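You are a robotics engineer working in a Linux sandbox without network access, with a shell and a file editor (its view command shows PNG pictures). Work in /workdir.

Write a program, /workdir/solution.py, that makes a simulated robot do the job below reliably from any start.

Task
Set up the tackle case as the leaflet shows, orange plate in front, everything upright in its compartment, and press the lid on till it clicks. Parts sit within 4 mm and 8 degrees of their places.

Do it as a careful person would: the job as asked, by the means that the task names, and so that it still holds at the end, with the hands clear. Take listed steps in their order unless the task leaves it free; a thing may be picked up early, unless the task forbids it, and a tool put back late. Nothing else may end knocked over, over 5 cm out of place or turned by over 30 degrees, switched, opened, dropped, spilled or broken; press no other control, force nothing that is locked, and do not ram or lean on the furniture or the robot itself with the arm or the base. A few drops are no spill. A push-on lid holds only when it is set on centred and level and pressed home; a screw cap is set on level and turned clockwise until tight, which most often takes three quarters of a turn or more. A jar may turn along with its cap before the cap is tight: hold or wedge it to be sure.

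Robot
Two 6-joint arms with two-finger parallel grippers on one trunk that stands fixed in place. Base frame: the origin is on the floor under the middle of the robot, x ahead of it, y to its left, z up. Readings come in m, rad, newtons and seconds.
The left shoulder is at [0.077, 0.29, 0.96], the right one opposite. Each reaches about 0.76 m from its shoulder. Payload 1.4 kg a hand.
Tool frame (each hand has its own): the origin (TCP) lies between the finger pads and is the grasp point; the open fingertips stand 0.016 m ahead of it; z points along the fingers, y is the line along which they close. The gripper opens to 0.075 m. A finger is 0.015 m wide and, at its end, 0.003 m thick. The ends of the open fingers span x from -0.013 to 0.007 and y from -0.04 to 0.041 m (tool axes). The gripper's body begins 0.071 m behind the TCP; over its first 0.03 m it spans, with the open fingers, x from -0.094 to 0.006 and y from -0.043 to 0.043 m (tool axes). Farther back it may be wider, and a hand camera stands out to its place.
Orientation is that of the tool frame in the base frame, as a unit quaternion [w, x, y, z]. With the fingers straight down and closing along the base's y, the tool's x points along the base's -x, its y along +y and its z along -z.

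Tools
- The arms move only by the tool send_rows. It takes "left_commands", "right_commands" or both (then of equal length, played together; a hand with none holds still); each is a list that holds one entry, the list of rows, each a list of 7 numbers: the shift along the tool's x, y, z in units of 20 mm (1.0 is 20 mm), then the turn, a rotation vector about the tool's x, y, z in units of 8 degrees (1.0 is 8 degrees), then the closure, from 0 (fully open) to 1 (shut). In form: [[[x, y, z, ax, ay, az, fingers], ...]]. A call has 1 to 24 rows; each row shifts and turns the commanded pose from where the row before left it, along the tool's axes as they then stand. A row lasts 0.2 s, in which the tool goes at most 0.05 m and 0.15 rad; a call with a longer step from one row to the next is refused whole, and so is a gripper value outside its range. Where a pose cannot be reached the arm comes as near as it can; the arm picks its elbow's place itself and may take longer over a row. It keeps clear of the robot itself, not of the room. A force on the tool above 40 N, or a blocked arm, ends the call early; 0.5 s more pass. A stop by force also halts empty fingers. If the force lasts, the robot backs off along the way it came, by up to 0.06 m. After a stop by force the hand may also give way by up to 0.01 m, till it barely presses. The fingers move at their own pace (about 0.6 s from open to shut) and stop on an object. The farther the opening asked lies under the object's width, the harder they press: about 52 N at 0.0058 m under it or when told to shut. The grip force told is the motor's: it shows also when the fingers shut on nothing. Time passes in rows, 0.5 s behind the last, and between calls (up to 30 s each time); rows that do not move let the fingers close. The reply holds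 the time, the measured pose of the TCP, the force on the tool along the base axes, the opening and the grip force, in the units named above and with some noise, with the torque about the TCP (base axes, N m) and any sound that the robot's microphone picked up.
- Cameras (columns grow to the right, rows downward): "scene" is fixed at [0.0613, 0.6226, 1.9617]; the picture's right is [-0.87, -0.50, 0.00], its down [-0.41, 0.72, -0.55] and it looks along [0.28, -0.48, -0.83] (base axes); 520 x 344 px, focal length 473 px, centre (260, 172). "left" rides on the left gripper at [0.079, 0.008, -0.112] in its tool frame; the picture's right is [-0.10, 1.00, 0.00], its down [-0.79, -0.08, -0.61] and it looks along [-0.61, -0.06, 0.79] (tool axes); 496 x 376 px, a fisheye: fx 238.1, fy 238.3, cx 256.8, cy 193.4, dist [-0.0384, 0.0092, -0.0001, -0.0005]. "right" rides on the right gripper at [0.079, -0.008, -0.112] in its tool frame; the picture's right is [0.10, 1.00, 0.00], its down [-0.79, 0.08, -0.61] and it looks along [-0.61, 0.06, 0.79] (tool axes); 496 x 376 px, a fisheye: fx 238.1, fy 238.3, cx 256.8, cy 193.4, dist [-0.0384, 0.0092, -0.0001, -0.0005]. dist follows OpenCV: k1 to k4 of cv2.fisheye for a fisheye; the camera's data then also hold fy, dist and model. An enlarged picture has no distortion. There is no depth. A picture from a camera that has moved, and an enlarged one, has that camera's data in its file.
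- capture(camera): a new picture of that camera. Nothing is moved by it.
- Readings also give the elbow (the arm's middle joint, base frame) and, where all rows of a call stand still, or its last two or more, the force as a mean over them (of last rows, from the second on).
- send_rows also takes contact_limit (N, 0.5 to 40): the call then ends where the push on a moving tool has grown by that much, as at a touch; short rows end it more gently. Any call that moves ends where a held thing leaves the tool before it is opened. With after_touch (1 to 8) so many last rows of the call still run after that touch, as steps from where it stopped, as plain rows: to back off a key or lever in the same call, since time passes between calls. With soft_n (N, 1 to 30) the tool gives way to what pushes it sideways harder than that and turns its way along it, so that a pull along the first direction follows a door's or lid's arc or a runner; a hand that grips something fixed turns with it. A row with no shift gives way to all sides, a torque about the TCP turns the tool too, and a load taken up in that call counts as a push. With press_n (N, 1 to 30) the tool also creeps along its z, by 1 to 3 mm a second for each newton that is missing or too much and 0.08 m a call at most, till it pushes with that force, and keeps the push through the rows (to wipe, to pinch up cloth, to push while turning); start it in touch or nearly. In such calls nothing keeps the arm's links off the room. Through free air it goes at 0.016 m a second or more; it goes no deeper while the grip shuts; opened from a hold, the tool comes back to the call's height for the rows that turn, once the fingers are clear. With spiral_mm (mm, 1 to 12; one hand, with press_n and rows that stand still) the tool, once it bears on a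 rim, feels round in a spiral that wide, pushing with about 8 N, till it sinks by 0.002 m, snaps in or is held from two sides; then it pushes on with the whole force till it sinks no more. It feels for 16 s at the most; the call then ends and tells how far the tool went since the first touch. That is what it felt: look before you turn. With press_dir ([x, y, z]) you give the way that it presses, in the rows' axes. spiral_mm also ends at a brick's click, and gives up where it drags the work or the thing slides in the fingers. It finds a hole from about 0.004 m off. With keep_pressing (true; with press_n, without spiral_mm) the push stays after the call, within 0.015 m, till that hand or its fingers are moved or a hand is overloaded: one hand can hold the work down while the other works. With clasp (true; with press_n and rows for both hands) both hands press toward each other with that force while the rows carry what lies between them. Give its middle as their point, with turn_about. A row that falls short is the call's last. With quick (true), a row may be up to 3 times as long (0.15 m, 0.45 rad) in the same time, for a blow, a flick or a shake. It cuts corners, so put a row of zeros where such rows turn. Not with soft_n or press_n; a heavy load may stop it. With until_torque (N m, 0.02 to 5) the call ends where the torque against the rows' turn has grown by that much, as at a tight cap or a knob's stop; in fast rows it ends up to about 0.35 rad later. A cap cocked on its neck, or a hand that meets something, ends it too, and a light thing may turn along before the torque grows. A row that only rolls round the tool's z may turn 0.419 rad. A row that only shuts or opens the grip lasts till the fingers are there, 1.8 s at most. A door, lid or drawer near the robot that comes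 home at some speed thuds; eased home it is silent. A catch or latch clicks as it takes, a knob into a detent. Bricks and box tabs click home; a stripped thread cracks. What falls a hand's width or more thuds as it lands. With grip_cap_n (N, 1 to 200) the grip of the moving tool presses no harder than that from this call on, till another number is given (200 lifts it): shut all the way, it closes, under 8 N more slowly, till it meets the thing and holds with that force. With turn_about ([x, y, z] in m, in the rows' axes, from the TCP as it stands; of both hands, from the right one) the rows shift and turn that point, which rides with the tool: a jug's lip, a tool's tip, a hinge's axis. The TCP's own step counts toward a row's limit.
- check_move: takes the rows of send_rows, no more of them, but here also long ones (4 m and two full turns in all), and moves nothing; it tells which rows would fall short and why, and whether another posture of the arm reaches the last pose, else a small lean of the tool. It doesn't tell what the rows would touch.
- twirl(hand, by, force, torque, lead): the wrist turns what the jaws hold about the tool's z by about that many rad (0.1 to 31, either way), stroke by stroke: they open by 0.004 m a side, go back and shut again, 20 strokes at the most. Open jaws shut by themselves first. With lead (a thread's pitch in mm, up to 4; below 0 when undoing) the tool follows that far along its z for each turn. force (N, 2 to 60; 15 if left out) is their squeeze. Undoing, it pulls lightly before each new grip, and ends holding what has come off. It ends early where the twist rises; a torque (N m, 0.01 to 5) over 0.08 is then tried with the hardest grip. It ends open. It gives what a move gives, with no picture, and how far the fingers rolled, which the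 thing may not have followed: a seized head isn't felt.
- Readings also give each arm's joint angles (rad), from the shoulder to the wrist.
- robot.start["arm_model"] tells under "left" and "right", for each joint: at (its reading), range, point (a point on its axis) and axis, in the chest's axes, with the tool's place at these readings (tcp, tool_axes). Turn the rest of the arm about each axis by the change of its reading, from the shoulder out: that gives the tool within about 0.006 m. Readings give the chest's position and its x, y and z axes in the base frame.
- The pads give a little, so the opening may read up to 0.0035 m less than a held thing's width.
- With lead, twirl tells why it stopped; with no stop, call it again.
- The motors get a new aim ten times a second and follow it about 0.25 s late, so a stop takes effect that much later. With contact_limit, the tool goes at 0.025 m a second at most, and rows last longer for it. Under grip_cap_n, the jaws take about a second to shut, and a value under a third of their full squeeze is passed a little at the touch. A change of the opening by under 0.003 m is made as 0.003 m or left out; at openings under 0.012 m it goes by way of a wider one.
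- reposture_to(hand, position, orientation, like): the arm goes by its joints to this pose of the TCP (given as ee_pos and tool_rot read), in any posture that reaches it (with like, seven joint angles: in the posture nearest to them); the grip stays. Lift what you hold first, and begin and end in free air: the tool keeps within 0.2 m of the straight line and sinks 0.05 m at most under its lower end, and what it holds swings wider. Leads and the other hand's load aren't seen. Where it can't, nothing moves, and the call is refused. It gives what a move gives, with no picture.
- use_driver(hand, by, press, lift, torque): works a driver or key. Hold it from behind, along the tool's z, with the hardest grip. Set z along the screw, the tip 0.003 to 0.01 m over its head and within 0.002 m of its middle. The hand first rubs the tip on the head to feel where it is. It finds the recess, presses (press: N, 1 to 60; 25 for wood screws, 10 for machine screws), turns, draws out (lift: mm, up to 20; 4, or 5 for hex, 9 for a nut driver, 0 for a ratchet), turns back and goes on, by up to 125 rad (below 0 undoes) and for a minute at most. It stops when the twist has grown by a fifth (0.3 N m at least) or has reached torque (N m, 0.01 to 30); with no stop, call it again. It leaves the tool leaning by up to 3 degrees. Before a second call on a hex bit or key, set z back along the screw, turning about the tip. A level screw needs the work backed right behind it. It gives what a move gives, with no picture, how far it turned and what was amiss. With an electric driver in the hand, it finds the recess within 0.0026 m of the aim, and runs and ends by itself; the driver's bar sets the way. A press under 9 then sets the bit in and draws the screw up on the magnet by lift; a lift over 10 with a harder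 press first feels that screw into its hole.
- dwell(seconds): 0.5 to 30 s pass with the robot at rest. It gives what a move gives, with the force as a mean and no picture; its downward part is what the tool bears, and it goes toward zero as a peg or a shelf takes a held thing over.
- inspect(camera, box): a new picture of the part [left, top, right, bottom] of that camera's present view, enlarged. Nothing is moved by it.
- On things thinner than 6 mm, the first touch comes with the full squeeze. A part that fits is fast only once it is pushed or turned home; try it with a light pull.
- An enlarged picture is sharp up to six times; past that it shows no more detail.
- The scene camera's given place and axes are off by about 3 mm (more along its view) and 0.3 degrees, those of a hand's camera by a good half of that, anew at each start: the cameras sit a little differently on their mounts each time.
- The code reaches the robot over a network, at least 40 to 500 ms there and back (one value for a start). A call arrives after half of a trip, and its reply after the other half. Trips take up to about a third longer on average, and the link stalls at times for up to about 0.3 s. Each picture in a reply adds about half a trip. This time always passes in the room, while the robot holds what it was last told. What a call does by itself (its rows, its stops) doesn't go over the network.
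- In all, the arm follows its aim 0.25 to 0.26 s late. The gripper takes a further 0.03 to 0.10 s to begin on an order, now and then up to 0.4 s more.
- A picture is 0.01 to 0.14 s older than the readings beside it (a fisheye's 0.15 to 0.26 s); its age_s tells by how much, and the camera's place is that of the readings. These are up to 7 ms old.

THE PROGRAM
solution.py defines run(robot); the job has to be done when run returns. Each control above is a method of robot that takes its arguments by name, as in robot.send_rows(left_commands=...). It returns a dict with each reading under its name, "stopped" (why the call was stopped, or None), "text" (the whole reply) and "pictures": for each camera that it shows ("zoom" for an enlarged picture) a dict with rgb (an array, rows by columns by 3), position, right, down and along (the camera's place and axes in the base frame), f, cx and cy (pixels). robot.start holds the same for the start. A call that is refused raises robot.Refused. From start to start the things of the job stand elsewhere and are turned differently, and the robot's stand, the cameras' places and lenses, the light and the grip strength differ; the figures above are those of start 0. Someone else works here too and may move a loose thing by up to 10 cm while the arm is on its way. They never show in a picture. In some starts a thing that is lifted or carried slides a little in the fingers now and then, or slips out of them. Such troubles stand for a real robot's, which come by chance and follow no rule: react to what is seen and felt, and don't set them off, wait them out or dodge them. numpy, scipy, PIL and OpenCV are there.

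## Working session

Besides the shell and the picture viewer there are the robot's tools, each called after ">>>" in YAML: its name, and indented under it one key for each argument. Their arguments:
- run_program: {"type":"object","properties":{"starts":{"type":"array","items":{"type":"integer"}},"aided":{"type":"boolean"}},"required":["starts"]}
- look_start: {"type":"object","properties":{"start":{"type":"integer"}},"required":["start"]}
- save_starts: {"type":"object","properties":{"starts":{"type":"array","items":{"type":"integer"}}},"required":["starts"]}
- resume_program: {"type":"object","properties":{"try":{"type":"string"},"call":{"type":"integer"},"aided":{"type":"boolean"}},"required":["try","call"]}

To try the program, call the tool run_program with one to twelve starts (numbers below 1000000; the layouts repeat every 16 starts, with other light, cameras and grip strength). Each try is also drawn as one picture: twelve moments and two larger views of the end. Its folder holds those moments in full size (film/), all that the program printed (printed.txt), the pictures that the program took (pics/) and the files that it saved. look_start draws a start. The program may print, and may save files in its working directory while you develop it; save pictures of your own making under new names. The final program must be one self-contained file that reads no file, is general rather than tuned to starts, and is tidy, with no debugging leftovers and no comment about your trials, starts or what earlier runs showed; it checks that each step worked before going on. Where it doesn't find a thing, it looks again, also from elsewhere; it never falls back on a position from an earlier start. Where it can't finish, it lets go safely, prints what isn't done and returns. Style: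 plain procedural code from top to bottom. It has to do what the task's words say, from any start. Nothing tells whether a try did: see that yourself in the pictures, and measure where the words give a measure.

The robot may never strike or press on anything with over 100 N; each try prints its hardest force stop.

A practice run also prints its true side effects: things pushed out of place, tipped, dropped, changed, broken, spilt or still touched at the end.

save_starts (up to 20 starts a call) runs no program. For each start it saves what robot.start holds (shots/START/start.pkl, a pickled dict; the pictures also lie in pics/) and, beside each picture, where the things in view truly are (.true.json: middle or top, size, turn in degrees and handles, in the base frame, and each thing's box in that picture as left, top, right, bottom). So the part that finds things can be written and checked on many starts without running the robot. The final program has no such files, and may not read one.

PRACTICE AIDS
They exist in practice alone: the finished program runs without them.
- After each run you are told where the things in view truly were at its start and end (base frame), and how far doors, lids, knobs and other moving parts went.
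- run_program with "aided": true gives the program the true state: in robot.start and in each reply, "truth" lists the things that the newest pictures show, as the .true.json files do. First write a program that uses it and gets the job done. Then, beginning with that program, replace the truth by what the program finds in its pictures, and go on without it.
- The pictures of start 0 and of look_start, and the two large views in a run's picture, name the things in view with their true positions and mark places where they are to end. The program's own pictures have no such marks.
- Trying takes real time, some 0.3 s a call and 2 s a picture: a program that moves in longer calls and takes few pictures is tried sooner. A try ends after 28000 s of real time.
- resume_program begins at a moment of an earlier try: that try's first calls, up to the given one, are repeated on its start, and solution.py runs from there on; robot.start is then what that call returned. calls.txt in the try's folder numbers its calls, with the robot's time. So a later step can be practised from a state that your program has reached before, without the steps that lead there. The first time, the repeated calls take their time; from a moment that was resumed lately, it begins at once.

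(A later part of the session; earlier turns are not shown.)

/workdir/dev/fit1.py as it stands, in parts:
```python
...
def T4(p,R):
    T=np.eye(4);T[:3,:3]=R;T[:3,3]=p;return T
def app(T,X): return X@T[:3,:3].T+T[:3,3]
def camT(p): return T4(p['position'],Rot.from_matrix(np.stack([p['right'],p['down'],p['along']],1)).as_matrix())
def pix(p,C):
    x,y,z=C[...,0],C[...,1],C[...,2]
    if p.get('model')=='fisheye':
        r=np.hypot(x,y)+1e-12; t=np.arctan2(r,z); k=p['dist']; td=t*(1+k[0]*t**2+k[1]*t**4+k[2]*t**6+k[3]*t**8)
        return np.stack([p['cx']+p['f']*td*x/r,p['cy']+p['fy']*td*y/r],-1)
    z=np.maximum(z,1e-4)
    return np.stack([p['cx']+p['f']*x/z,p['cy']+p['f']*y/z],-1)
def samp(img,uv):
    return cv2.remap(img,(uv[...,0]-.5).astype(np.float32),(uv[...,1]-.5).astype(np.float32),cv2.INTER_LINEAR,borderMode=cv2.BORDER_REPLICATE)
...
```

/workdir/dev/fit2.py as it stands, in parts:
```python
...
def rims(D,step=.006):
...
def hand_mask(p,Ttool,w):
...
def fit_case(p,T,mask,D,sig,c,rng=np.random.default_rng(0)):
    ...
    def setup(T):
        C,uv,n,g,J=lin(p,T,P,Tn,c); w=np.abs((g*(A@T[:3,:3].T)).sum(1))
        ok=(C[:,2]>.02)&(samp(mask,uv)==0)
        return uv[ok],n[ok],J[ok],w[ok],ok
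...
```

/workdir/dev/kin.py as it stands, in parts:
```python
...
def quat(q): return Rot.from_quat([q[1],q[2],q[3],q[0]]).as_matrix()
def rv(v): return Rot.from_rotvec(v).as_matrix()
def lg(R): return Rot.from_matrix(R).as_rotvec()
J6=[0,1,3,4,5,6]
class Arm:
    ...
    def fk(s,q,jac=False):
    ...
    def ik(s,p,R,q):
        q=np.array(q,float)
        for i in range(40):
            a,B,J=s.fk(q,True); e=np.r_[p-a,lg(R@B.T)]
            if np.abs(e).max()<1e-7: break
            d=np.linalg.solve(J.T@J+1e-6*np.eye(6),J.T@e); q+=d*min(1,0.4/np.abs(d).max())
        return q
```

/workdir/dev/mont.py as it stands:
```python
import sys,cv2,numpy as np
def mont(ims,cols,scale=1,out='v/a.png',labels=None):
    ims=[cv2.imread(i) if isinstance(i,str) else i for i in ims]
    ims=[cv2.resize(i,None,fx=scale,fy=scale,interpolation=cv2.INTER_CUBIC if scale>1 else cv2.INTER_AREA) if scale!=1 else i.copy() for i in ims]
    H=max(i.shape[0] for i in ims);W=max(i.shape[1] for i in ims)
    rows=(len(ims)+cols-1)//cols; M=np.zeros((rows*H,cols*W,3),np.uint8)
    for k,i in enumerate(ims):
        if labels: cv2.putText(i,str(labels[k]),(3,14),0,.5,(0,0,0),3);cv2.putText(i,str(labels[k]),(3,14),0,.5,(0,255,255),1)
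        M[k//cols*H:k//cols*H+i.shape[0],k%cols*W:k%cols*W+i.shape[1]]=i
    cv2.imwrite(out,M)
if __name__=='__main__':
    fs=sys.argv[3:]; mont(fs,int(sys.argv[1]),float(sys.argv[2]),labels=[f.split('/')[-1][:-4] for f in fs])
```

View /workdir/v/a.png

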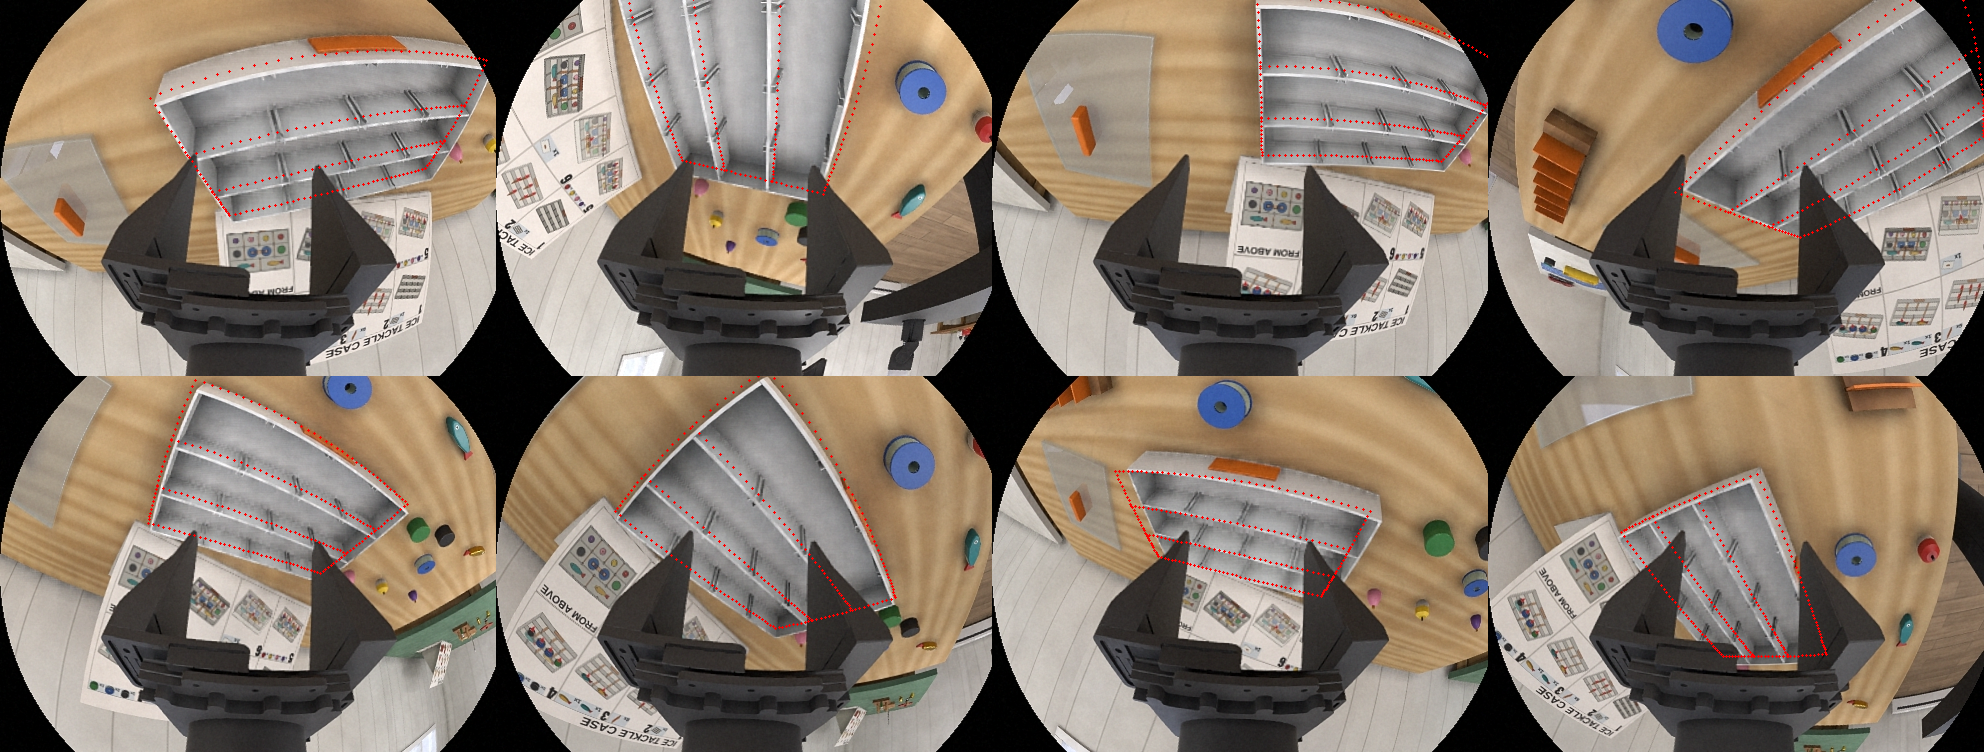

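```bash
cd /workdir; sed -i 's/(samp(mask,uv)==0)/(samp(mask,uv[:,None])[:,0]==0)/' dev/fit2.py; python3 dev/fit2.py | sed 's/  */ /g'
```

```text
{'hx': np.float64(0.09287337229199498), 'hy': 0.14, 't': 0.0025, 'ix': np.float64(0.030419767268541086), 'ti': 0.0025}
{'hx': np.float64(0.09206928660174951), 'hy': 0.14, 't': 0.0025, 'ix': np.float64(0.030183665115951153), 'ti': 0.0025}
cap 0.04 0.90 0.26 [-2.7 1.5 -2.3] [-2.45 2.6 -0.71]
ins 0.04 0.94 0.22 [-3.6 2.4 -0.5] [-2.69 3.44 -0.98]
cap 0.03 0.96 0.19 [-1.6 -4.2 -5.1] [-2.6 1.86 -0.62]
ins 0.03 0.96 0.22 [-1.9 -3.2 -5.3] [-2.85 1.65 -0.76]
cap 0.04 0.99 0.19 [-1.4 2.8 -1.6] [-1.94 3.08 -0.41]
ins 0.03 1.00 0.17 [-1.1 2.9 0.2] [-2.01 4.03 -0.52]
cap 0.03 0.93 0.25 [-2.6 -0.5 1.4] [-2.79 2.84 -0.44]
ins 0.03 0.93 0.18 [-1.9 -3.6 -0.8] [-2.23 2.04 -0.18]
cap 0.04 0.98 0.18 [-1.5 -0.3 -1.6] [-2.55 2.5 -0.32]
ins 0.07 1.00 0.19 [-0.9 0.4 -0.4] [-2.76 3.07 -0.37]
cap 0.05 0.93 0.19 [-1.6 -3. -0.4] [-2.31 2.61 -0.45]
ins 0.05 0.99 0.21 [-1.5 -3. -0.1] [-2.46 2.8 -0.46]
cap 0.05 0.90 0.24 [ 1.1 -8. 0.1] [-2.84 0.94 -0.03]
ins 0.05 0.92 0.17 [-3. -1.7 8.8] [-3.34 2.71 -0.29]
cap 0.03 0.95 0.20 [-1.4 -1.7 1.8] [-1.95 2.82 0.23]
ins 0.03 0.99 0.15 [-1.5 -1.6 1.3] [-2.06 2.62 0.12]
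cap 0.04 0.89 0.23 [-1.7 0.5 1.1] [-2.57 2.26 -0.02]
cap 0.04 0.93 0.28 [ 0.5 -7.6 -0.5] [-2.87 2.05 -0.04]
cap 0.04 0.94 0.22 [-1.1 -3.7 -3. ] [-2.96 1.76 -0.32]
cap 0.03 0.98 0.15 [ 0.8 -8.6 0. ] [-2.9 1.76 -0.15]
cap 0.04 0.85 0.22 [ 0.7 -4.8 1. ] [-2.92 0.72 0.26]
cap 0.04 0.97 0.19 [-0.4 -0.7 1.8] [-2.92 1.9 -0. ]
cap 0.05 0.93 0.18 [-2.2 0.8 -0.7] [-2.53 2.84 -0.31]
cap 0.06 0.90 0.25 [-1.4 -2.9 -3.5] [-2.62 2.31 -0.62]
cap 0.05 0.97 0.21 [-1.6 0.3 -2.5] [-2.19 2.34 -0.32]
cap 0.03 0.98 0.18 [-3.4 -2.5 4.3] [-2.85 2.43 -0. ]
cap 0.05 0.97 0.22 [-0.5 -5. -4.1] [-2.64 2.41 -0.74]
cap 0.04 0.95 0.22 [-2.8 0.3 -2.9] [-2.2 2.54 -0.32]
cap 0.05 0.96 0.20 [-0.6 -4.1 -2.3] [-2.61 2.21 -0.32]
cap 0.03 0.97 0.17 [-1.9 -3.4 5.5] [-2.96 2.76 -0.2 ]
cap 0.04 0.99 0.19 [-1.4 -1.3 -3. ] [-2.13 2.16 -0.27]
cap 0.03 0.94 0.20 [-3.6 -1.8 4.3] [-2.16 2.99 -0.01]
cap 0.04 0.96 0.20 [-1.4 0.5 -1.5] [-2.44 2.45 -0.15]
cap 0.04 0.99 0.22 [-0.1 -4.5 1.9] [-3.12 1.94 -0. ]
cap 0.05 0.91 0.25 [-0. -7.1 -2.6] [-2.98 1.34 -0.41]
cap 0.04 0.98 0.18 [-1. 1.7 0.9] [-2.55 2.96 -0.06]
cap 0.04 0.92 0.25 [-1.6 -3.6 -1.9] [-2.9 2.07 -0.69]
cap 0.04 0.88 0.25 [ 0.2 -6.9 -1. ] [-2.89 1.01 -0.27]
{'hx': np.float64(0.09178911811774909), 'hy': 0.14, 't': 0.0025, 'ix': np.float64(0.030111339572380953), 'ti': 0.0025}
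```

```bash
cd /workdir; cat > dev/fit3.py <<'EOF'
import sys;sys.path.insert(0,'dev')
from fit2 import *
st,log=pickle.load(open('runs/007_start0/log.pkl','rb'))
W=T4([.569,-.122,.74],rv([0,0,np.radians(6)]))
D=dict(hx=.0915,hy=.14,t=.0025,ix=.030,ti=.002)
for rep in range(4):
    out=[];HH=np.zeros((2,2));bb=np.zeros(2);wid=[[] for i in range(6)];rect=[]
    for n,k,r,cmd,rd in log:
        if k.get('camera')=='right':
            p=list(r['pictures'].values())[0]; T0=np.linalg.inv(camT(p))@W
            Tt=T4(rd['right_ee_pos'],quat(rd['right_tool_rot']))
            m=hand_mask(p,Tt,rd['right_gripper_width']); c=(np.linalg.inv(camT(p))@Tt)[:3,3]
            T,I=fit_case(p,T0,m,D,np.array([.006]*3+[.04]*3),c)
            good=(np.abs(I['off'])<.6)&(I['q']>.3)
            Ttrue=W@np.linalg.inv(T)@np.linalg.inv(camT(p))@Tt
            out.append((n,rd,Tt,Ttrue,I['H'],good.mean(),cmd,I['off'][good].std()))
            P0,Tn,A,K=rims(D)
            if n=='capture':
                u0=pix(p,app(T,P0))[I['ok']]
                B=np.stack([((pix(p,app(T,rims({**D,key:D[key]+1e-5})[0]))[I['ok']]-u0)*I['n']).sum(1)/1e-5 for key in('hx','ix')],1)
                wt=I['wt'];J=I['J']; B=B-J@np.linalg.solve(I['H'],J.T@(B*wt[:,None])); HH+=B.T@(B*wt[:,None]); bb+=B.T@(wt*I['off'])
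            else:
                s=np.arange(-12,12,.1); prof=samp(I['G'],I['uv'][:,None]+I['n'][:,None]*s[None,:,None]); g=ndimage.gaussian_filter1d(prof,5,axis=1,order=1)
                for i,(kk,w) in enumerate(zip(K[I['ok']],I['w'])):
                    if w>2 and w<9:
                        a=np.argmax(g[i]*(np.abs(s+w)<2.5)); b=np.argmin(g[i]*(np.abs(s-w)<2.5))
                        if g[i,a]>.004 and g[i,b]<-.004: wid[kk].append((s[b]-s[a])/2/w*(D['ti'] if kk in(1,2) else D['t']))
                if rep==3 and len(out) in(2,4,6,16):
                    X,Y=np.meshgrid(np.arange(-.04,.0,.0001),np.arange(-.02,.02,.0001)+{2:-.069,4:0,6:-.069,16:-.069}[len(out)],indexing='ij')
                    rect.append(samp(p['rgb'][...,::-1].copy(),pix(p,app(T,np.stack([X,Y,X*0+H],-1)))))
    d=np.linalg.solve(HH,bb); D['hx']+=d[0];D['ix']+=d[1]
    w=[np.median(w) for w in wid]; print(D['hx'],D['ix'],np.round(w,5),[len(w) for w in wid],np.mean([o[7] for o in out]))
    D['t']=np.nanmean([w[0],w[4]]);D['ti']=np.mean(w[1:3])
pickle.dump((st,out),open('dev/poses0.pkl','wb'))
for r in rect:
    for i in range(0,400,50): r[i,:6]=r[:6,i]=(0,0,255)
mont(rect,4)
EOF
python3 dev/fit3.py 2>/dev/null
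```

```text
0.09160244881325852 0.030028452414950377 [0.003 0.003 0.003 0.003 0.003 0.003] [143, 116, 23, 2, 100, 6] 0.21081576940431557
0.0917002035749919 0.030029583543945054 [0.003 0.003 0.003 0.003 0.003 0.003] [143, 175, 110, 12, 103, 6] 0.19625215185450473
0.09173584805106823 0.030034485082777968 [0.003 0.003 0.003 0.003 0.003   nan] [143, 179, 116, 11, 104, 0] 0.19237475014462752
0.09174743011951457 0.030036284386411437 [0.003 0.003 0.003 0.003 0.003   nan] [144, 180, 117, 12, 104, 0] 0.1929322247083197
```

View /workdir/v/a.png

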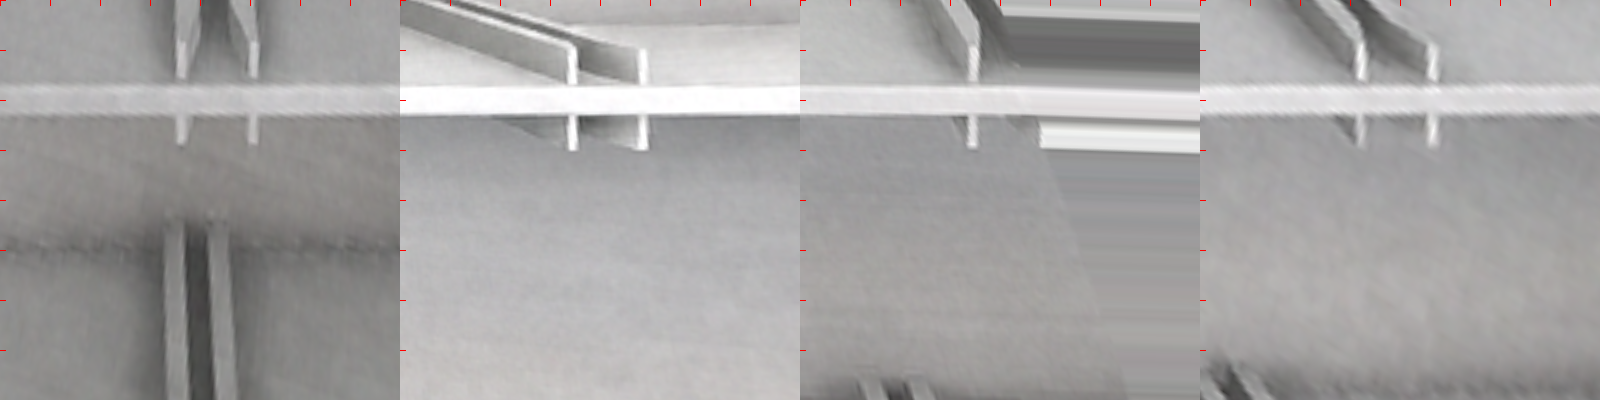

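```bash
cd /workdir; cat > dev/fit4.py <<'EOF'
import sys;sys.path.insert(0,'dev')
from fit2 import *
st,out=pickle.load(open('dev/poses0.pkl','rb'))
arm=Arm(st,'right'); h='right'
pc=st['pictures'][h]; Tt0=T4(st[h+'_ee_pos'],quat(st[h+'_tool_rot'])); Rct=(np.linalg.inv(camT(pc))@Tt0)[:3,:3]
rows=[]
for n,rd,Tt,Ttrue,Hh,g,cmd,_ in out:
    if n!='capture': continue
    q=np.array(rd[h+'_joint angles'])[J6]; p,R,J=arm.fk(q,True)
    e=np.r_[(Ttrue-Tt)[:3,3],lg(Ttrue[:3,:3]@Tt[:3,:3].T)]
    B=np.kron(np.eye(2),Rct@R.T); Hw=B.T@Hh@B
    dq=np.linalg.solve(J,e)
    qc=arm.ik(*cmd[h],q)
    rows.append((q,J,e,Hw,R,p,qc-q))
    if len(rows)<16: print(q,np.round(e[:3]*1000,1),np.round(np.degrees(e[3:]),1),'dq',np.round(dq*1000).astype(int),np.round(np.sqrt(np.diag(np.linalg.inv(Hw)))*1000,1))
def solve(feats,name):
    A=[];b=[];X=[]
    for q,J,e,Hw,R,p,d in rows:
        cols=[];sg=[]
        for f in feats:
            c,s=f(q,J,R,p,d); cols.append(c); sg+=[s]*c.shape[1]
        M=np.hstack(cols); C=np.linalg.inv(Hw)+np.diag([.0002]*3+[.001]*3)**2; L=np.linalg.cholesky(np.linalg.inv(C)).T
        A.append(L@M);b.append(L@e);X.append(M)
    A=np.vstack(A);b=np.hstack(b); x=np.linalg.solve(A.T@A+np.diag(1/np.array(sg)**2),A.T@b)
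    r=np.array([row[2]-M@x for row,M in zip(rows,X)])
    print(name,'chi',np.sqrt(np.mean((A@x-b)**2)).round(2),r.std(0)*1000); print('   ',np.round(x*1000,1))
off=lambda q,J,R,p,d:(J,.03)
mount=lambda q,J,R,p,d:(np.kron(np.eye(2),R)*np.array([1,1,1,2,2,2]),.002)
def world(q,J,R,p,d):
    M=np.zeros((6,3));M[0,0]=M[1,1]=1;M[:3,2]=np.cross([0,0,1],p-[.569,-.122,0])*8;M[5,2]=8;return M,.0006
gain=lambda q,J,R,p,d:(J*(q-np.array([.3,.8,1.2,.9,1.57,0])),.02)
def grav(q,J,R,p,d):
    com=p-R[:,2]*.13-R[:,0]*.04
    tau=np.array([-(J[2,i]+np.cross(J[3:,i],com-p)[2]) for i in range(6)])
    return J*tau,.1
back=lambda q,J,R,p,d:(J*np.tanh(d/.004),.01)
tool=lambda q,J,R,p,d:(np.kron(np.eye(2),R)[:,3:],.04)
wr=lambda q,J,R,p,d:(np.eye(6)*np.array([1,1,1,6,6,6]),.005)
solve([off,mount,world],'off')
solve([off,mount,world,grav],'off+grav')
solve([off,mount,world,gain],'off+gain')
solve([off,mount,world,back],'off+back')
solve([off,mount,world,grav,back],'off+grav+back')
solve([off,mount,world,grav,tool],'off+grav+tool')
solve([off,mount,world,grav,wr],'off+grav+wr')
solve([off,mount,world,grav,gain,back,wr,tool],'all')
EOF
python3 dev/fit4.py | sed 's/  */ /g'
```

```text
[0.119 0.674 1.553 0.482 1.492 0.333] [-1.7 1.3 -2.8] [-2.4 2.7 -0.6] dq [ 17 35 -65 82 44 10] [0.2 0.2 0.3 1.3 1.5 1.2]
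[ 0.377 0.672 1.405 0.663 1.307 -1.168] [-1.2 -3.2 -5.8] [-2.6 1.9 -0.6] dq [ 7 37 -54 65 34 5] [0.2 0.8 0.2 2.1 1.9 1.2]
[0.054 0.735 1.22 0.752 1.583 0.094] [-0.4 2.8 -2.7] [-1.8 3.2 -0.3] dq [ 16 59 -105 103 35 8] [0.2 0.1 0.4 1.3 2.3 0.9]
[0.284 0.653 1.581 0.7 1.829 1.117] [-1.4 -1.5 0.4] [-2.8 2.8 -0.4] dq [ 11 43 -84 104 36 12] [0.3 0.8 0.5 2. 2.2 2.2]
[ 0.197 0.745 1.1 0.991 1.407 -0.274] [-0.4 -0.4 -2.3] [-2.5 2.7 -0.3] dq [ 11 63 -107 98 36 6] [0.2 0.3 0.4 2.2 2.1 1.1]
[ 0.251 0.841 1.169 0.859 1.482 -0.658] [-0.9 -2.7 -1.7] [-2.3 2.5 -0.5] dq [ 5 52 -93 92 30 5] [0.1 0.1 0.2 1.3 1.9 0.8]
[0.614 0.654 1.381 0.881 1.984 0.515] [ 2.1 -7.4 -0.3] [-3. 1. -0.1] dq [ -4 33 -50 57 31 -10] [0.2 0.7 0.4 2.4 1.6 2.4]
[ 0.23 0.553 1.614 0.714 1.628 -0.929] [-0.6 -0.9 0.4] [-2. 2.7 0.2] dq [ 7 41 -71 83 23 -2] [0.2 0.5 1.1 3. 5.9 2.3]
[ 0.124 0.792 1.285 0.916 1.473 -0.108] [-0.7 0.5 0.5] [-2.5 2.4 0.1] dq [ 15 45 -81 83 39 8] [0.3 0.2 0.6 2.2 2.4 1.6]
[0.545 0.648 1.497 0.747 1.841 1.443] [ 1.4 -7.6 -0.9] [-3. 2.2 -0.1] dq [ -7 39 -76 93 23 -10] [0.2 0.2 0.6 1.1 2.6 1.3]
[0.433 0.796 1.189 0.778 1.433 0.382] [-0.2 -3.3 -3.3] [-3.1 2. -0.4] dq [ 6 49 -89 94 37 -1] [0.1 0.4 0.3 1.6 1.6 1.4]
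[ 0.604 0.726 1.203 0.946 1.539 -0.621] [ 1.7 -7.5 -1.4] [-2.9 1.7 -0.2] dq [ -6 47 -78 86 24 -9] [0.2 0.8 0.7 3.1 3.1 2.3]
[0.571 0.681 1.335 0.998 1.981 0.646] [ 1.7 -4.9 1.1] [-2.9 0.9 0.3] dq [ 2 34 -55 58 33 -9] [0.2 0.7 0.4 2.6 1.8 2.6]
[ 0.337 0.749 1.108 1.129 1.696 -0.131] [ 0.7 -0.5 1.8] [-3. 2.2 -0. ] dq [ 12 67 -116 104 37 6] [0.2 0.7 0.5 3.3 1.9 1.8]
[0.133 0.97 0.946 0.935 1.578 0.103] [-1.2 0.7 -1.7] [-2.4 2.9 -0.2] dq [ 13 72 -134 118 38 7] [0.1 0.1 0.2 1.2 1.8 0.8]
off chi 2.59 [0.637 1.235 1.121 3.861 4.619 3.387]
 [ 5.5 5.4 8.8 40.7 32.5 7.8 -0.9 0.6 -4.3 2. -1.6 0. 11.5 3.8 0.9]
off+grav chi 2.32 [0.587 1.087 1.024 2.983 4.954 3.178]
 [ 5.4 -24. 26.1 42.6 32.4 7.7 -0.6 0.6 -1.2 1.9 -2.1 0. 12.6 4.2 0.9 0. 41.4 -41.5 116.6 374.5 -4. ]
off+gain chi 2.23 [0.798 0.957 1.044 2.822 4.794 3.683]
 [ 5.6 16. -13.1 51.1 32.6 8.1 -1.3 0.5 -3.2 1.7 -2.2 0. 8.3 2.7 0.9 -15.9 -0.2 -0.4 -5.6 -12. -0.5]
off+back chi 1.93 [0.666 1.124 1.171 3.641 4.508 2.537]
 [ 5. 9.8 -0.7 45. 32.3 7.4 -1.3 0.4 -3.5 2.1 -1.3 0. 9.6 3.2 0.8 -3.9 -0.4 -0.1 -0.6 -0.3 0.3]
off+grav+back chi 1.69 [0.666 0.999 1.136 3.05 4.76 2.361]
 [ 4.9 -10.9 5.9 45.3 32.2 7. -1.1 0.4 -1. 2. -1.4 0. 10.3 3.4 0.8 0. 27.3 -7. 108.5 227.3 24.3 -3.8 -0.6 0.1 -0.2 -0.4 -0. ]
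off+grav+tool chi 2.32 [0.588 1.087 1.024 2.991 4.955 3.174]
 [ 5.4 -24. 26.1 42.6 32.4 6.6 -0.6 0.6 -1.2 0. -0. 0. 12.6 4.2 0.9 0. 41.5 -41.9 117.4 376.2 -3.8 3.7 -4.3 1.1]
off+grav+wr chi 2.15 [0.537 0.941 1.032 2.857 5.322 3.053]
 [ 8.7 -48.1 46.6 49.2 28.8 12.8 -0.5 0.3 -2.1 2.2 -2.4 0.1 0.2 0. 0.2 0. 68.5 -87.6 121.3 416.5 3.2 16.2 2.7 -3.7 -0.6 -0.6 1.1]
all chi 1.42 [0.565 0.813 1.147 2.862 4.882 2.249]
 [ 9.3 7.1 17.7 30. 31. 6.5 -0.8 0.4 -0.2 0. -0. 0. 0.2 0. 0.2 0. -15.9 21.9 217.5 99.9 42.5 -2.2 4.9 -2.5 9.9 -12.6 1. -2.9 -0.6 0.3 -0.3 -0.2 -0.3
 13.3 1.8 5. -0.2 -0.3 0.7 4.7 -6.4 4.9]
```

```bash
cd /workdir
cat > dev/a3.py <<'EOF'
import sys;sys.path.insert(0,'dev')
from kin import *
import pickle
np.set_printoptions(precision=1,suppress=True,linewidth=200)
R_=[];FE=[]
for d in ('006_start1','007_start0','011_start4'):
    st,log=pickle.load(open(f'runs/{d}/log.pkl','rb')); h='right'; arm=Arm(st,h); prev=None
    for i,(n,k,r,cmd,rd) in enumerate(log):
        if n!='send_rows' or 'right_commands' not in k: continue
        if len(k['right_commands'][0])==24: continue
        q=np.array(rd[h+'_joint angles'])[J6]; p,R,J=arm.fk(q,True)
        FE.append(np.r_[rd[h+'_ee_pos']-p,lg(quat(rd[h+'_tool_rot'])@R.T)]*1000)
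        qm=arm.ik(np.array(rd[h+'_ee_pos']),quat(rd[h+'_tool_rot']),q); qc=arm.ik(*cmd[h],q)
        tau=J.T@np.r_[rd[h+'_ft_force'],rd[h+'_ft_torque']]
        if prev is not None and q[2]>.7: R_.append((d,qm-prev,qc-qm,tau,q,qc-q))
        prev=qm
    print(d,np.mean(FE,0),np.std(FE,0)); FE=[]
    X=[r for r in R_ if r[0]==d]
    mv=np.array([r[1] for r in X]);dq=np.array([r[2] for r in X]);tau=np.array([r[3] for r in X]);dr=np.array([r[5] for r in X])
    for j in range(6):
        a=mv[:,j]>.03;b=mv[:,j]<-.03
        if a.sum()>1 and b.sum()>1: print(j,'pos',np.array([dq[a,j].mean(),dq[a,j].std(),dr[a,j].mean(),dr[a,j].std()])*1000,'neg',np.array([dq[b,j].mean(),dq[b,j].std(),dr[b,j].mean(),dr[b,j].std()])*1000,'tau',tau[a,j].mean().round(2),tau[b,j].mean().round(2),'Kp',np.polyfit(dq[:,j],tau[:,j],1).round(2))
EOF
python3 dev/a3.py 2>/dev/null
```

```text
006_start1 [-0.1 -0.2 -0.1  0.4  0.1 -0.1] [0.3 0.4 0.3 0.8 1.1 1.1]
1 pos [11.4  4.1 10.9  4.4] neg [-12.4   2.4 -13.1   2.3] tau 0.99 -0.03 Kp [15.5  0.2]
2 pos [3.1 3.2 4.2 3.2] neg [-9.9  7.5 -8.5  7.7] tau -1.18 2.04 Kp [-86.2   0.1]
3 pos [5.7 5.1 4.4 5.8] neg [-5.   2.2 -6.4  3.1] tau 1.43 -0.12 Kp [84.1  0.2]
007_start0 [ 0.   0.   0.2 -0.2  0.4  0. ] [0.3 0.3 0.3 1.1 1.4 1.3]
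0 pos [2.1 1.6 2.1 1.8] neg [-3.8  1.2 -3.6  1.5] tau -0.01 0.2 Kp [-25.1   0.1]
1 pos [18.3  6.7 18.4  5.8] neg [-6.3 10.7 -6.1 10.8] tau 0.79 0.02 Kp [30.5  0.2]
2 pos [-4.7 13.7 -5.9 14. ] neg [-19.3  11.5 -20.5   9.8] tau -0.43 1.97 Kp [-75.7  -0.2]
3 pos [11.7  6.6 12.7  5.5] neg [-2.1  8.5 -0.5  8.1] tau 0.92 0.06 Kp [36.   0.3]
4 pos [8.6 2.8 8.7 2.6] neg [-5.7  2.9 -5.7  2.6] tau -0.04 -0.01 Kp [-3.2 -0. ]
5 pos [7.3 2.3 7.3 2.5] neg [-3.9  3.3 -4.   2.5] tau -0.05 -0.01 Kp [-3.9 -0. ]
011_start4 [-0.1  0.2  0.2 -0.1 -0.2  1.2] [0.2 0.4 0.3 0.8 1.1 1.5]
0 pos [2.6 1.2 3.1 1.4] neg [-5.9  0.2 -5.4  0.3] tau -0.45 0.13 Kp [-55.4  -0.1]
1 pos [17.6  2.8 16.9  3.2] neg [-14.8   2.8 -16.1   1.5] tau 0.77 0.11 Kp [19.7  0.4]
2 pos [2.5 9.1 3.8 9.4] neg [-24.7   4.3 -23.5   4.3] tau -0.43 2.23 Kp [-88.  -0.]
3 pos [21.   3.7 20.1  3.7] neg [-11.2   6.2 -11.2   5.9] tau 1.64 -0.27 Kp [59.4  0.2]
5 pos [8.4 0.8 8.2 0.3] neg [-8.2  2.4 -8.   1.3] tau 0.04 0.0 Kp [1. 0.]
```

```bash
cd /workdir; mkdir -p src; cat > dev/m0.py <<'EOF'
import pickle, sys
from types import SimpleNamespace
import numpy as np, cv2
from scipy.spatial.transform import Rotation
DEG=np.pi/180
def turn(v): return Rotation.from_rotvec(v).as_matrix()
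def rotvec(R): return Rotation.from_matrix(R).as_rotvec()
def about(axis, a):
    a=np.asarray(a,float); R=np.zeros(a.shape+(3,3)); i,j=(axis+1)%3,(axis+2)%3
    R[...,axis,axis]=1; R[...,i,i]=R[...,j,j]=np.cos(a); R[...,j,i]=np.sin(a); R[...,i,j]=-np.sin(a); return R
def pose(p,R=np.eye(3)):
    p,R=np.asarray(p,float),np.asarray(R); T=np.zeros(np.broadcast_shapes(p.shape[:-1],R.shape[:-2])+(4,4)); T[...,:3,:3]=R;T[...,:3,3]=p;T[...,3,3]=1;return T
inv=np.linalg.inv
def gap(A,B): return np.r_[A[:3,3]-B[:3,3],rotvec(A[:3,:3]@B[:3,:3].T)]
def attitude(yaw,lean,tip=0.): return about(2,yaw)@about(0,tip)@about(1,np.pi-np.asarray(lean))
def make_arm(start,hand):
    m=start['arm_model'][hand]; use=[0,1,3,4,5,6]; s=1 if hand=='right' else -1
    pt=np.array(m['point'])[use]+start['chest position']; tcp=np.array(m['tcp'])+start['chest position']; R=Rotation.from_matrix(np.array(m['tool_axes']).T).as_matrix()
    arm=SimpleNamespace(hand=hand,side=-s,use=use,sign=np.array([s,1,1,1,s,s]),zero=np.array([0,0,0,0,np.pi/2,0]))
    q=(np.array(m['at'])[use]-arm.zero)*arm.sign
    a5=np.array(m['axis'][5]); wrist=pt[4]+a5*((pt[5]-pt[4])@a5)
    arm.base=np.r_[pt[0,:2],pt[1,2]]; arm.jut=np.linalg.norm(pt[1,:2]-pt[0,:2])
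    arm.links=np.linalg.norm([pt[2]-pt[1],pt[3]-pt[2],wrist-pt[3]],axis=1)
    arm.crook=q[2]-np.arccos((pt[2]-pt[1])@(pt[3]-pt[2])/arm.links[0]/arm.links[1])
    arm.tcp=R.T@(tcp-wrist)
    arm.grip=0.
    return arm
def forward(arm,q):
    q=np.asarray(q); a=np.stack([q[...,1],q[...,1]+q[...,2]-arm.crook,q[...,1:4].sum(-1)],-1)
    r=arm.jut+np.sin(a)@arm.links
    R=about(2,q[...,0])@about(1,a[...,2])@about(0,q[...,4])@about(2,q[...,5])
    return pose(arm.base+np.stack([r*np.cos(q[...,0]),r*np.sin(q[...,0]),np.cos(a)@arm.links],-1)+R@arm.tcp,R)
def inverse(arm,T):
    R=T[...,:3,:3]; w=T[...,:3,3]-R@arm.tcp-arm.base; az=np.arctan2(w[...,1],w[...,0]); M=about(2,-az)@R
    pitch=np.arctan2(M[...,0,2],M[...,2,2])%(2*np.pi); u,f,l=arm.links
    r=np.hypot(w[...,0],w[...,1])-arm.jut-l*np.sin(pitch); z=w[...,2]-l*np.cos(pitch)
    bend=np.arccos(np.clip((r*r+z*z-u*u-f*f)/(2*u*f),-1,1)); a=np.arctan2(r,z)-np.arctan2(f*np.sin(bend),u+f*np.cos(bend)); b=bend+arm.crook
    return np.stack([az,a,b,pitch-a-b,-np.arcsin(np.clip(M[...,1,2],-1,1)),np.arctan2(M[...,1,0],M[...,1,1])],-1)
def jacobian(arm,q):
    T=forward(arm,q); return np.stack([gap(U,T) for U in forward(arm,q+1e-5*np.eye(6))],1)/1e-5
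def read_pose(r,hand): return pose(r[hand+'_ee_pos'],Rotation.from_quat(np.roll(r[hand+'_tool_rot'],-1)).as_matrix())
def note(w,r):
    w.reply=r
    for arm in w.arms.values():
        q=(np.array(r[arm.hand+'_joint angles'])[arm.use]-arm.zero)*arm.sign
        J=jacobian(arm,q)*np.array([1,1,1,.25,.25,.25])[:,None]; e=gap(read_pose(r,arm.hand),forward(arm,q))*np.array([1,1,1,.25,.25,.25])
        arm.q=q+np.linalg.solve(J.T@J+.03**2*np.eye(6),J.T@e); arm.width=r[arm.hand+'_gripper_width']
def call(w,name,**k):
    r=getattr(w.robot,name)(**k)
    if 'time' in r: note(w,r)
    w.log.append((name,k,r,{h:(a.q.copy(),a.aim.copy()) for h,a in w.arms.items()},w.reply)); return r
BAND=np.array([.003,.013,.008,.007,.007,.006])
def send(w,arm,aims,still=0,**k):
    rows=[]; q0=arm.aim; T=forward(arm,q0)
    for q in aims:
        g=gap(forward(arm,q),T); n=int(max(np.linalg.norm(g[:3])/.035,np.linalg.norm(g[3:])/.11))+1
        for U in forward(arm,q0+(q-q0)*np.linspace(0,1,n+1)[1:,None]):
            D=inv(T)@U; rows.append([*(D[:3,3]/.02),*(rotvec(D[:3,:3])/(8*DEG)),arm.grip]); T=U
        q0=q
    rows+=[[0]*6+[arm.grip]]*still; arm.aim=q0.copy()
    for i in range(0,len(rows),24): r=call(w,'send_rows',**{arm.hand+'_commands':[np.array(rows[i:i+24],float).tolist()]},**k)
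    return r
def move(w,arm,qs,still=0,**k):
    last=arm.q; aims=[]
    for q in qs:
        arm.way=np.clip(arm.way+(q-last)/.003,-1,1); aims.append(q+arm.bias+BAND*arm.way); last=q
    return send(w,arm,aims,still,**k)
def settle(w,arm,q,n=4,tol=.0015):
    out=[]
    for i in range(n):
        e=q-arm.q; out.append(gap(forward(arm,arm.q),forward(arm,q)))
        act=np.abs(e)>tol
        way=np.where(act,np.sign(e),arm.way)
        send(w,arm,[arm.aim+np.where(act,e,0)+.8*BAND*(way-arm.way)],1); arm.way=way
    out.append(gap(forward(arm,arm.q),forward(arm,q)))
    return np.array(out)
def begin(robot):
    w=SimpleNamespace(robot=robot,log=[],arms={h:make_arm(robot.start,h) for h in('left','right')}); note(w,robot.start)
    for a in w.arms.values(): a.aim=inverse(a,read_pose(robot.start,a.hand)); a.way=np.zeros(6); a.bias=np.zeros(6)
    return w
def goto(w,arm,p,yaw=0,lean=0,tip=0,still=1): return move(w,arm,[inverse(arm,pose(p,attitude(yaw*DEG,lean*DEG,tip*DEG)))],still)
def save(w): pickle.dump((w.robot.start,w.log),open('log.pkl','wb'))
def zoom_at(w,arm,X,size):
    p0=w.robot.start['pictures'][arm.hand]; C=inv(read_pose(w.robot.start,arm.hand))@pose(p0['position'],np.stack([p0['right'],p0['down'],p0['along']],1))
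    c=(inv(forward(arm,arm.q)@C)@np.r_[X,1])[:3]; r=np.hypot(c[0],c[1]); t=np.arctan2(r,c[2]); t*=1-.0384*t*t
    u,v=p0['cx']+p0['f']*t*c[0]/r,p0['cy']+p0['f']*t*c[1]/r; s=p0['f']*size/np.linalg.norm(c)
    return call(w,'inspect',camera=arm.hand,box=[int(max(u-s,0)),int(max(v-s,0)),int(min(u+s,496)),int(min(v+s,376))])
EOF
cat > dev/e6.py <<'EOF'
def run(robot):
    np.set_printoptions(precision=1,suppress=True,linewidth=200)
    w=begin(robot); L,R=w.arms['left'],w.arms['right']; T=robot.start['truth']
    goto(w,R,[.3,-.45,.95],-20,5)
    goto(w,L,[.35,.3,.95],0,10)
    items=[t for t in T if t['name'] not in('divider','tackle case') and t['centre'][1]>-.05]
    for t in items:
        c=np.array(t['centre']); az=np.arctan2(c[1]-.3,c[0]-.06); r=np.hypot(c[1]-.3,c[0]-.06); lean=np.clip((r-.38)*200,10,42)
        goto(w,L,[*c[:2],.86],az/DEG,lean); goto(w,L,[*c[:2],.80],az/DEG,lean); zoom_at(w,L,c,.05); call(w,'capture',camera='left'); goto(w,L,[*c[:2],.86],az/DEG,lean)
    goto(w,L,[.3,.45,.95],20,5)
    goto(w,R,[.5,-.2,.9],10,25)
    goto(w,R,[.63,-.17,.91],15,38); call(w,'capture',camera='right'); zoom_at(w,R,[.8,-.17,.79],.08)
    goto(w,R,[.62,-.45,.83],-12,33); call(w,'capture',camera='right'); zoom_at(w,R,[.64,-.52,.75],.06)
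    goto(w,R,[.4,-.4,.87],0,15)
    d=[t for t in T if t['name']=='divider'][0]['centre']
    goto(w,R,[d[0],d[1]+.06,.83],-60,10); zoom_at(w,R,d,.05); call(w,'capture',camera='right')
    goto(w,R,[d[0],d[1],.84],0,20); zoom_at(w,R,d,.06); call(w,'capture',camera='right')
    goto(w,R,[.4,-.3,.88],0,15)
    rng=np.random.default_rng(0); E=[]
    for i in range(14):
        q=inverse(R,pose([rng.uniform(.42,.52),rng.uniform(-.25,-.08),rng.uniform(.83,.86)],attitude(0,rng.uniform(20,30)*DEG)))
        move(w,R,[q],1); E.append(settle(w,R,q,5))
    E=np.array(E)*1000; print(np.sqrt((E**2).mean(0))); print(E[:,0].mean(0))
    save(w)
EOF
cat dev/m0.py dev/e6.py > solution.py; python3 - <<'EOF'
exec(open('/workdir/dev/m0.py').read())
st,log=pickle.load(open('/workdir/runs/007_start0/log.pkl','rb'))
for h in('left','right'):
    a=make_arm(st,h); print(a.base,a.jut,a.links,a.crook,a.tcp)
    E=[];Q=[]
    for n,k,r,c,rd in log:
        q=(np.array(rd[h+'_joint angles'])[a.use]-a.zero)*a.sign; E.append(gap(read_pose(rd,h),forward(a,q))); Q.append(inverse(a,forward(a,q))-q)
    print(np.round(np.mean(E,0)*1000,1),np.round(np.std(E,0)*1000,1),np.abs(Q).max())
EOF
```

```text
[0.06   0.3    0.9598] 0.019969977466186572 [0.26399723 0.25223235 0.07395412] 0.24011777241556187 [ 4.39976469e-02 -3.49890659e-05  1.66362038e-01]
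[ 0.1 -0.   0.2 -0.8 -1.   0.7] [0.3 0.2 0.2 0.8 1.2 1.1] 4.440892098500626e-16
[ 0.06   -0.3     0.9598] 0.020041955992367636 [0.26400337 0.2522117  0.07397914] 0.2401477950210522 [ 4.40287675e-02 -5.72940983e-06  1.66339834e-01]
[-0.   0.   0.2 -0.1  0.4 -0.1] [0.3 0.3 0.3 1.  1.3 1.3] 8.881784197001252e-16
```

>>> run_program:
  starts: [0]
  aided: true

```text
start 0: the program ran to its end; ended at 186 s after 137 calls; force stops 0; side effects: none; picture: runs/012_start0/film.png
truly, at the start (base frame, m): tackle case middle [0.569, -0.122, 0.761], turned -84.0 degrees; divider middle [0.369, -0.329, 0.766], turned -89.0 degrees; divider middle [0.37, -0.365, 0.766], turned -89.0 degrees; divider middle [0.37, -0.401, 0.766], turned -89.0 degrees; divider middle [0.371, -0.437, 0.766], turned -89.0 degrees; divider middle [0.371, -0.473, 0.766], turned -89.0 degrees; divider middle [0.372, -0.509, 0.766], turned -89.0 degrees; gold jigging lure middle [0.381, 0.325, 0.748], turned 135.0 degrees; teal jigging lure middle [0.329, -0.002, 0.748], turned -88.0 degrees; green bait pot middle [0.472, 0.097, 0.752], turned 74.0 degrees; blue line spool middle [0.506, 0.224, 0.749], turned 178.0 degrees; blue line spool middle [0.414, -0.159, 0.749], turned -84.0 degrees; black bait pot middle [0.435, 0.166, 0.752], turned -60.0 degrees; red bobber middle [0.326, -0.161, 0.757], turned -110.0 degrees; yellow bobber middle [0.612, 0.193, 0.757], turned 51.0 degrees; pink depth weight middle [0.636, 0.101, 0.755], turned 165.0 degrees
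truly, at the end (base frame, m): tackle case middle [0.569, -0.122, 0.761], turned -84.0 degrees; divider middle [0.369, -0.329, 0.766], turned -89.0 degrees; divider middle [0.37, -0.365, 0.766], turned -89.0 degrees; divider middle [0.37, -0.401, 0.766], turned -89.0 degrees; divider middle [0.371, -0.437, 0.766], turned -89.0 degrees; divider middle [0.371, -0.473, 0.766], turned -89.0 degrees; divider middle [0.372, -0.509, 0.766], turned -89.0 degrees; teal jigging lure middle [0.329, -0.002, 0.748], turned -88.0 degrees; green bait pot middle [0.472, 0.097, 0.752], turned 74.0 degrees; blue line spool middle [0.506, 0.224, 0.749], turned 178.0 degrees; blue line spool middle [0.414, -0.159, 0.749], turned -84.0 degrees; black bait pot middle [0.435, 0.166, 0.752], turned -60.0 degrees; red bobber middle [0.326, -0.161, 0.757], turned -110.0 degrees; yellow bobber middle [0.612, 0.193, 0.757], turned 51.0 degrees; pink depth weight middle [0.636, 0.101, 0.755], turned 165.0 degrees; purple depth weight middle [0.588, 0.344, 0.755], turned -2.0 degrees
[[1.3 0.6 1.3 1.5 4.8 2.6]
 [0.9 0.5 0.9 3.  3.1 3.2]
 [1.1 0.6 0.6 2.9 4.4 3. ]
 [1.1 0.7 0.6 2.7 3.9 3.2]
 [0.7 0.7 0.9 2.1 3.5 3.5]
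 [1.2 1.  1.  2.4 5.  2.8]]
[-0.9 -0.4 -1.2  0.   3.7  0.6]
```

```bash
cd /workdir; D=$(ls -d runs/* | tail -1); python3 dev/mont.py 4 .95 $(ls $D/pics/*zoom.png)
```

```text
(no output)
```

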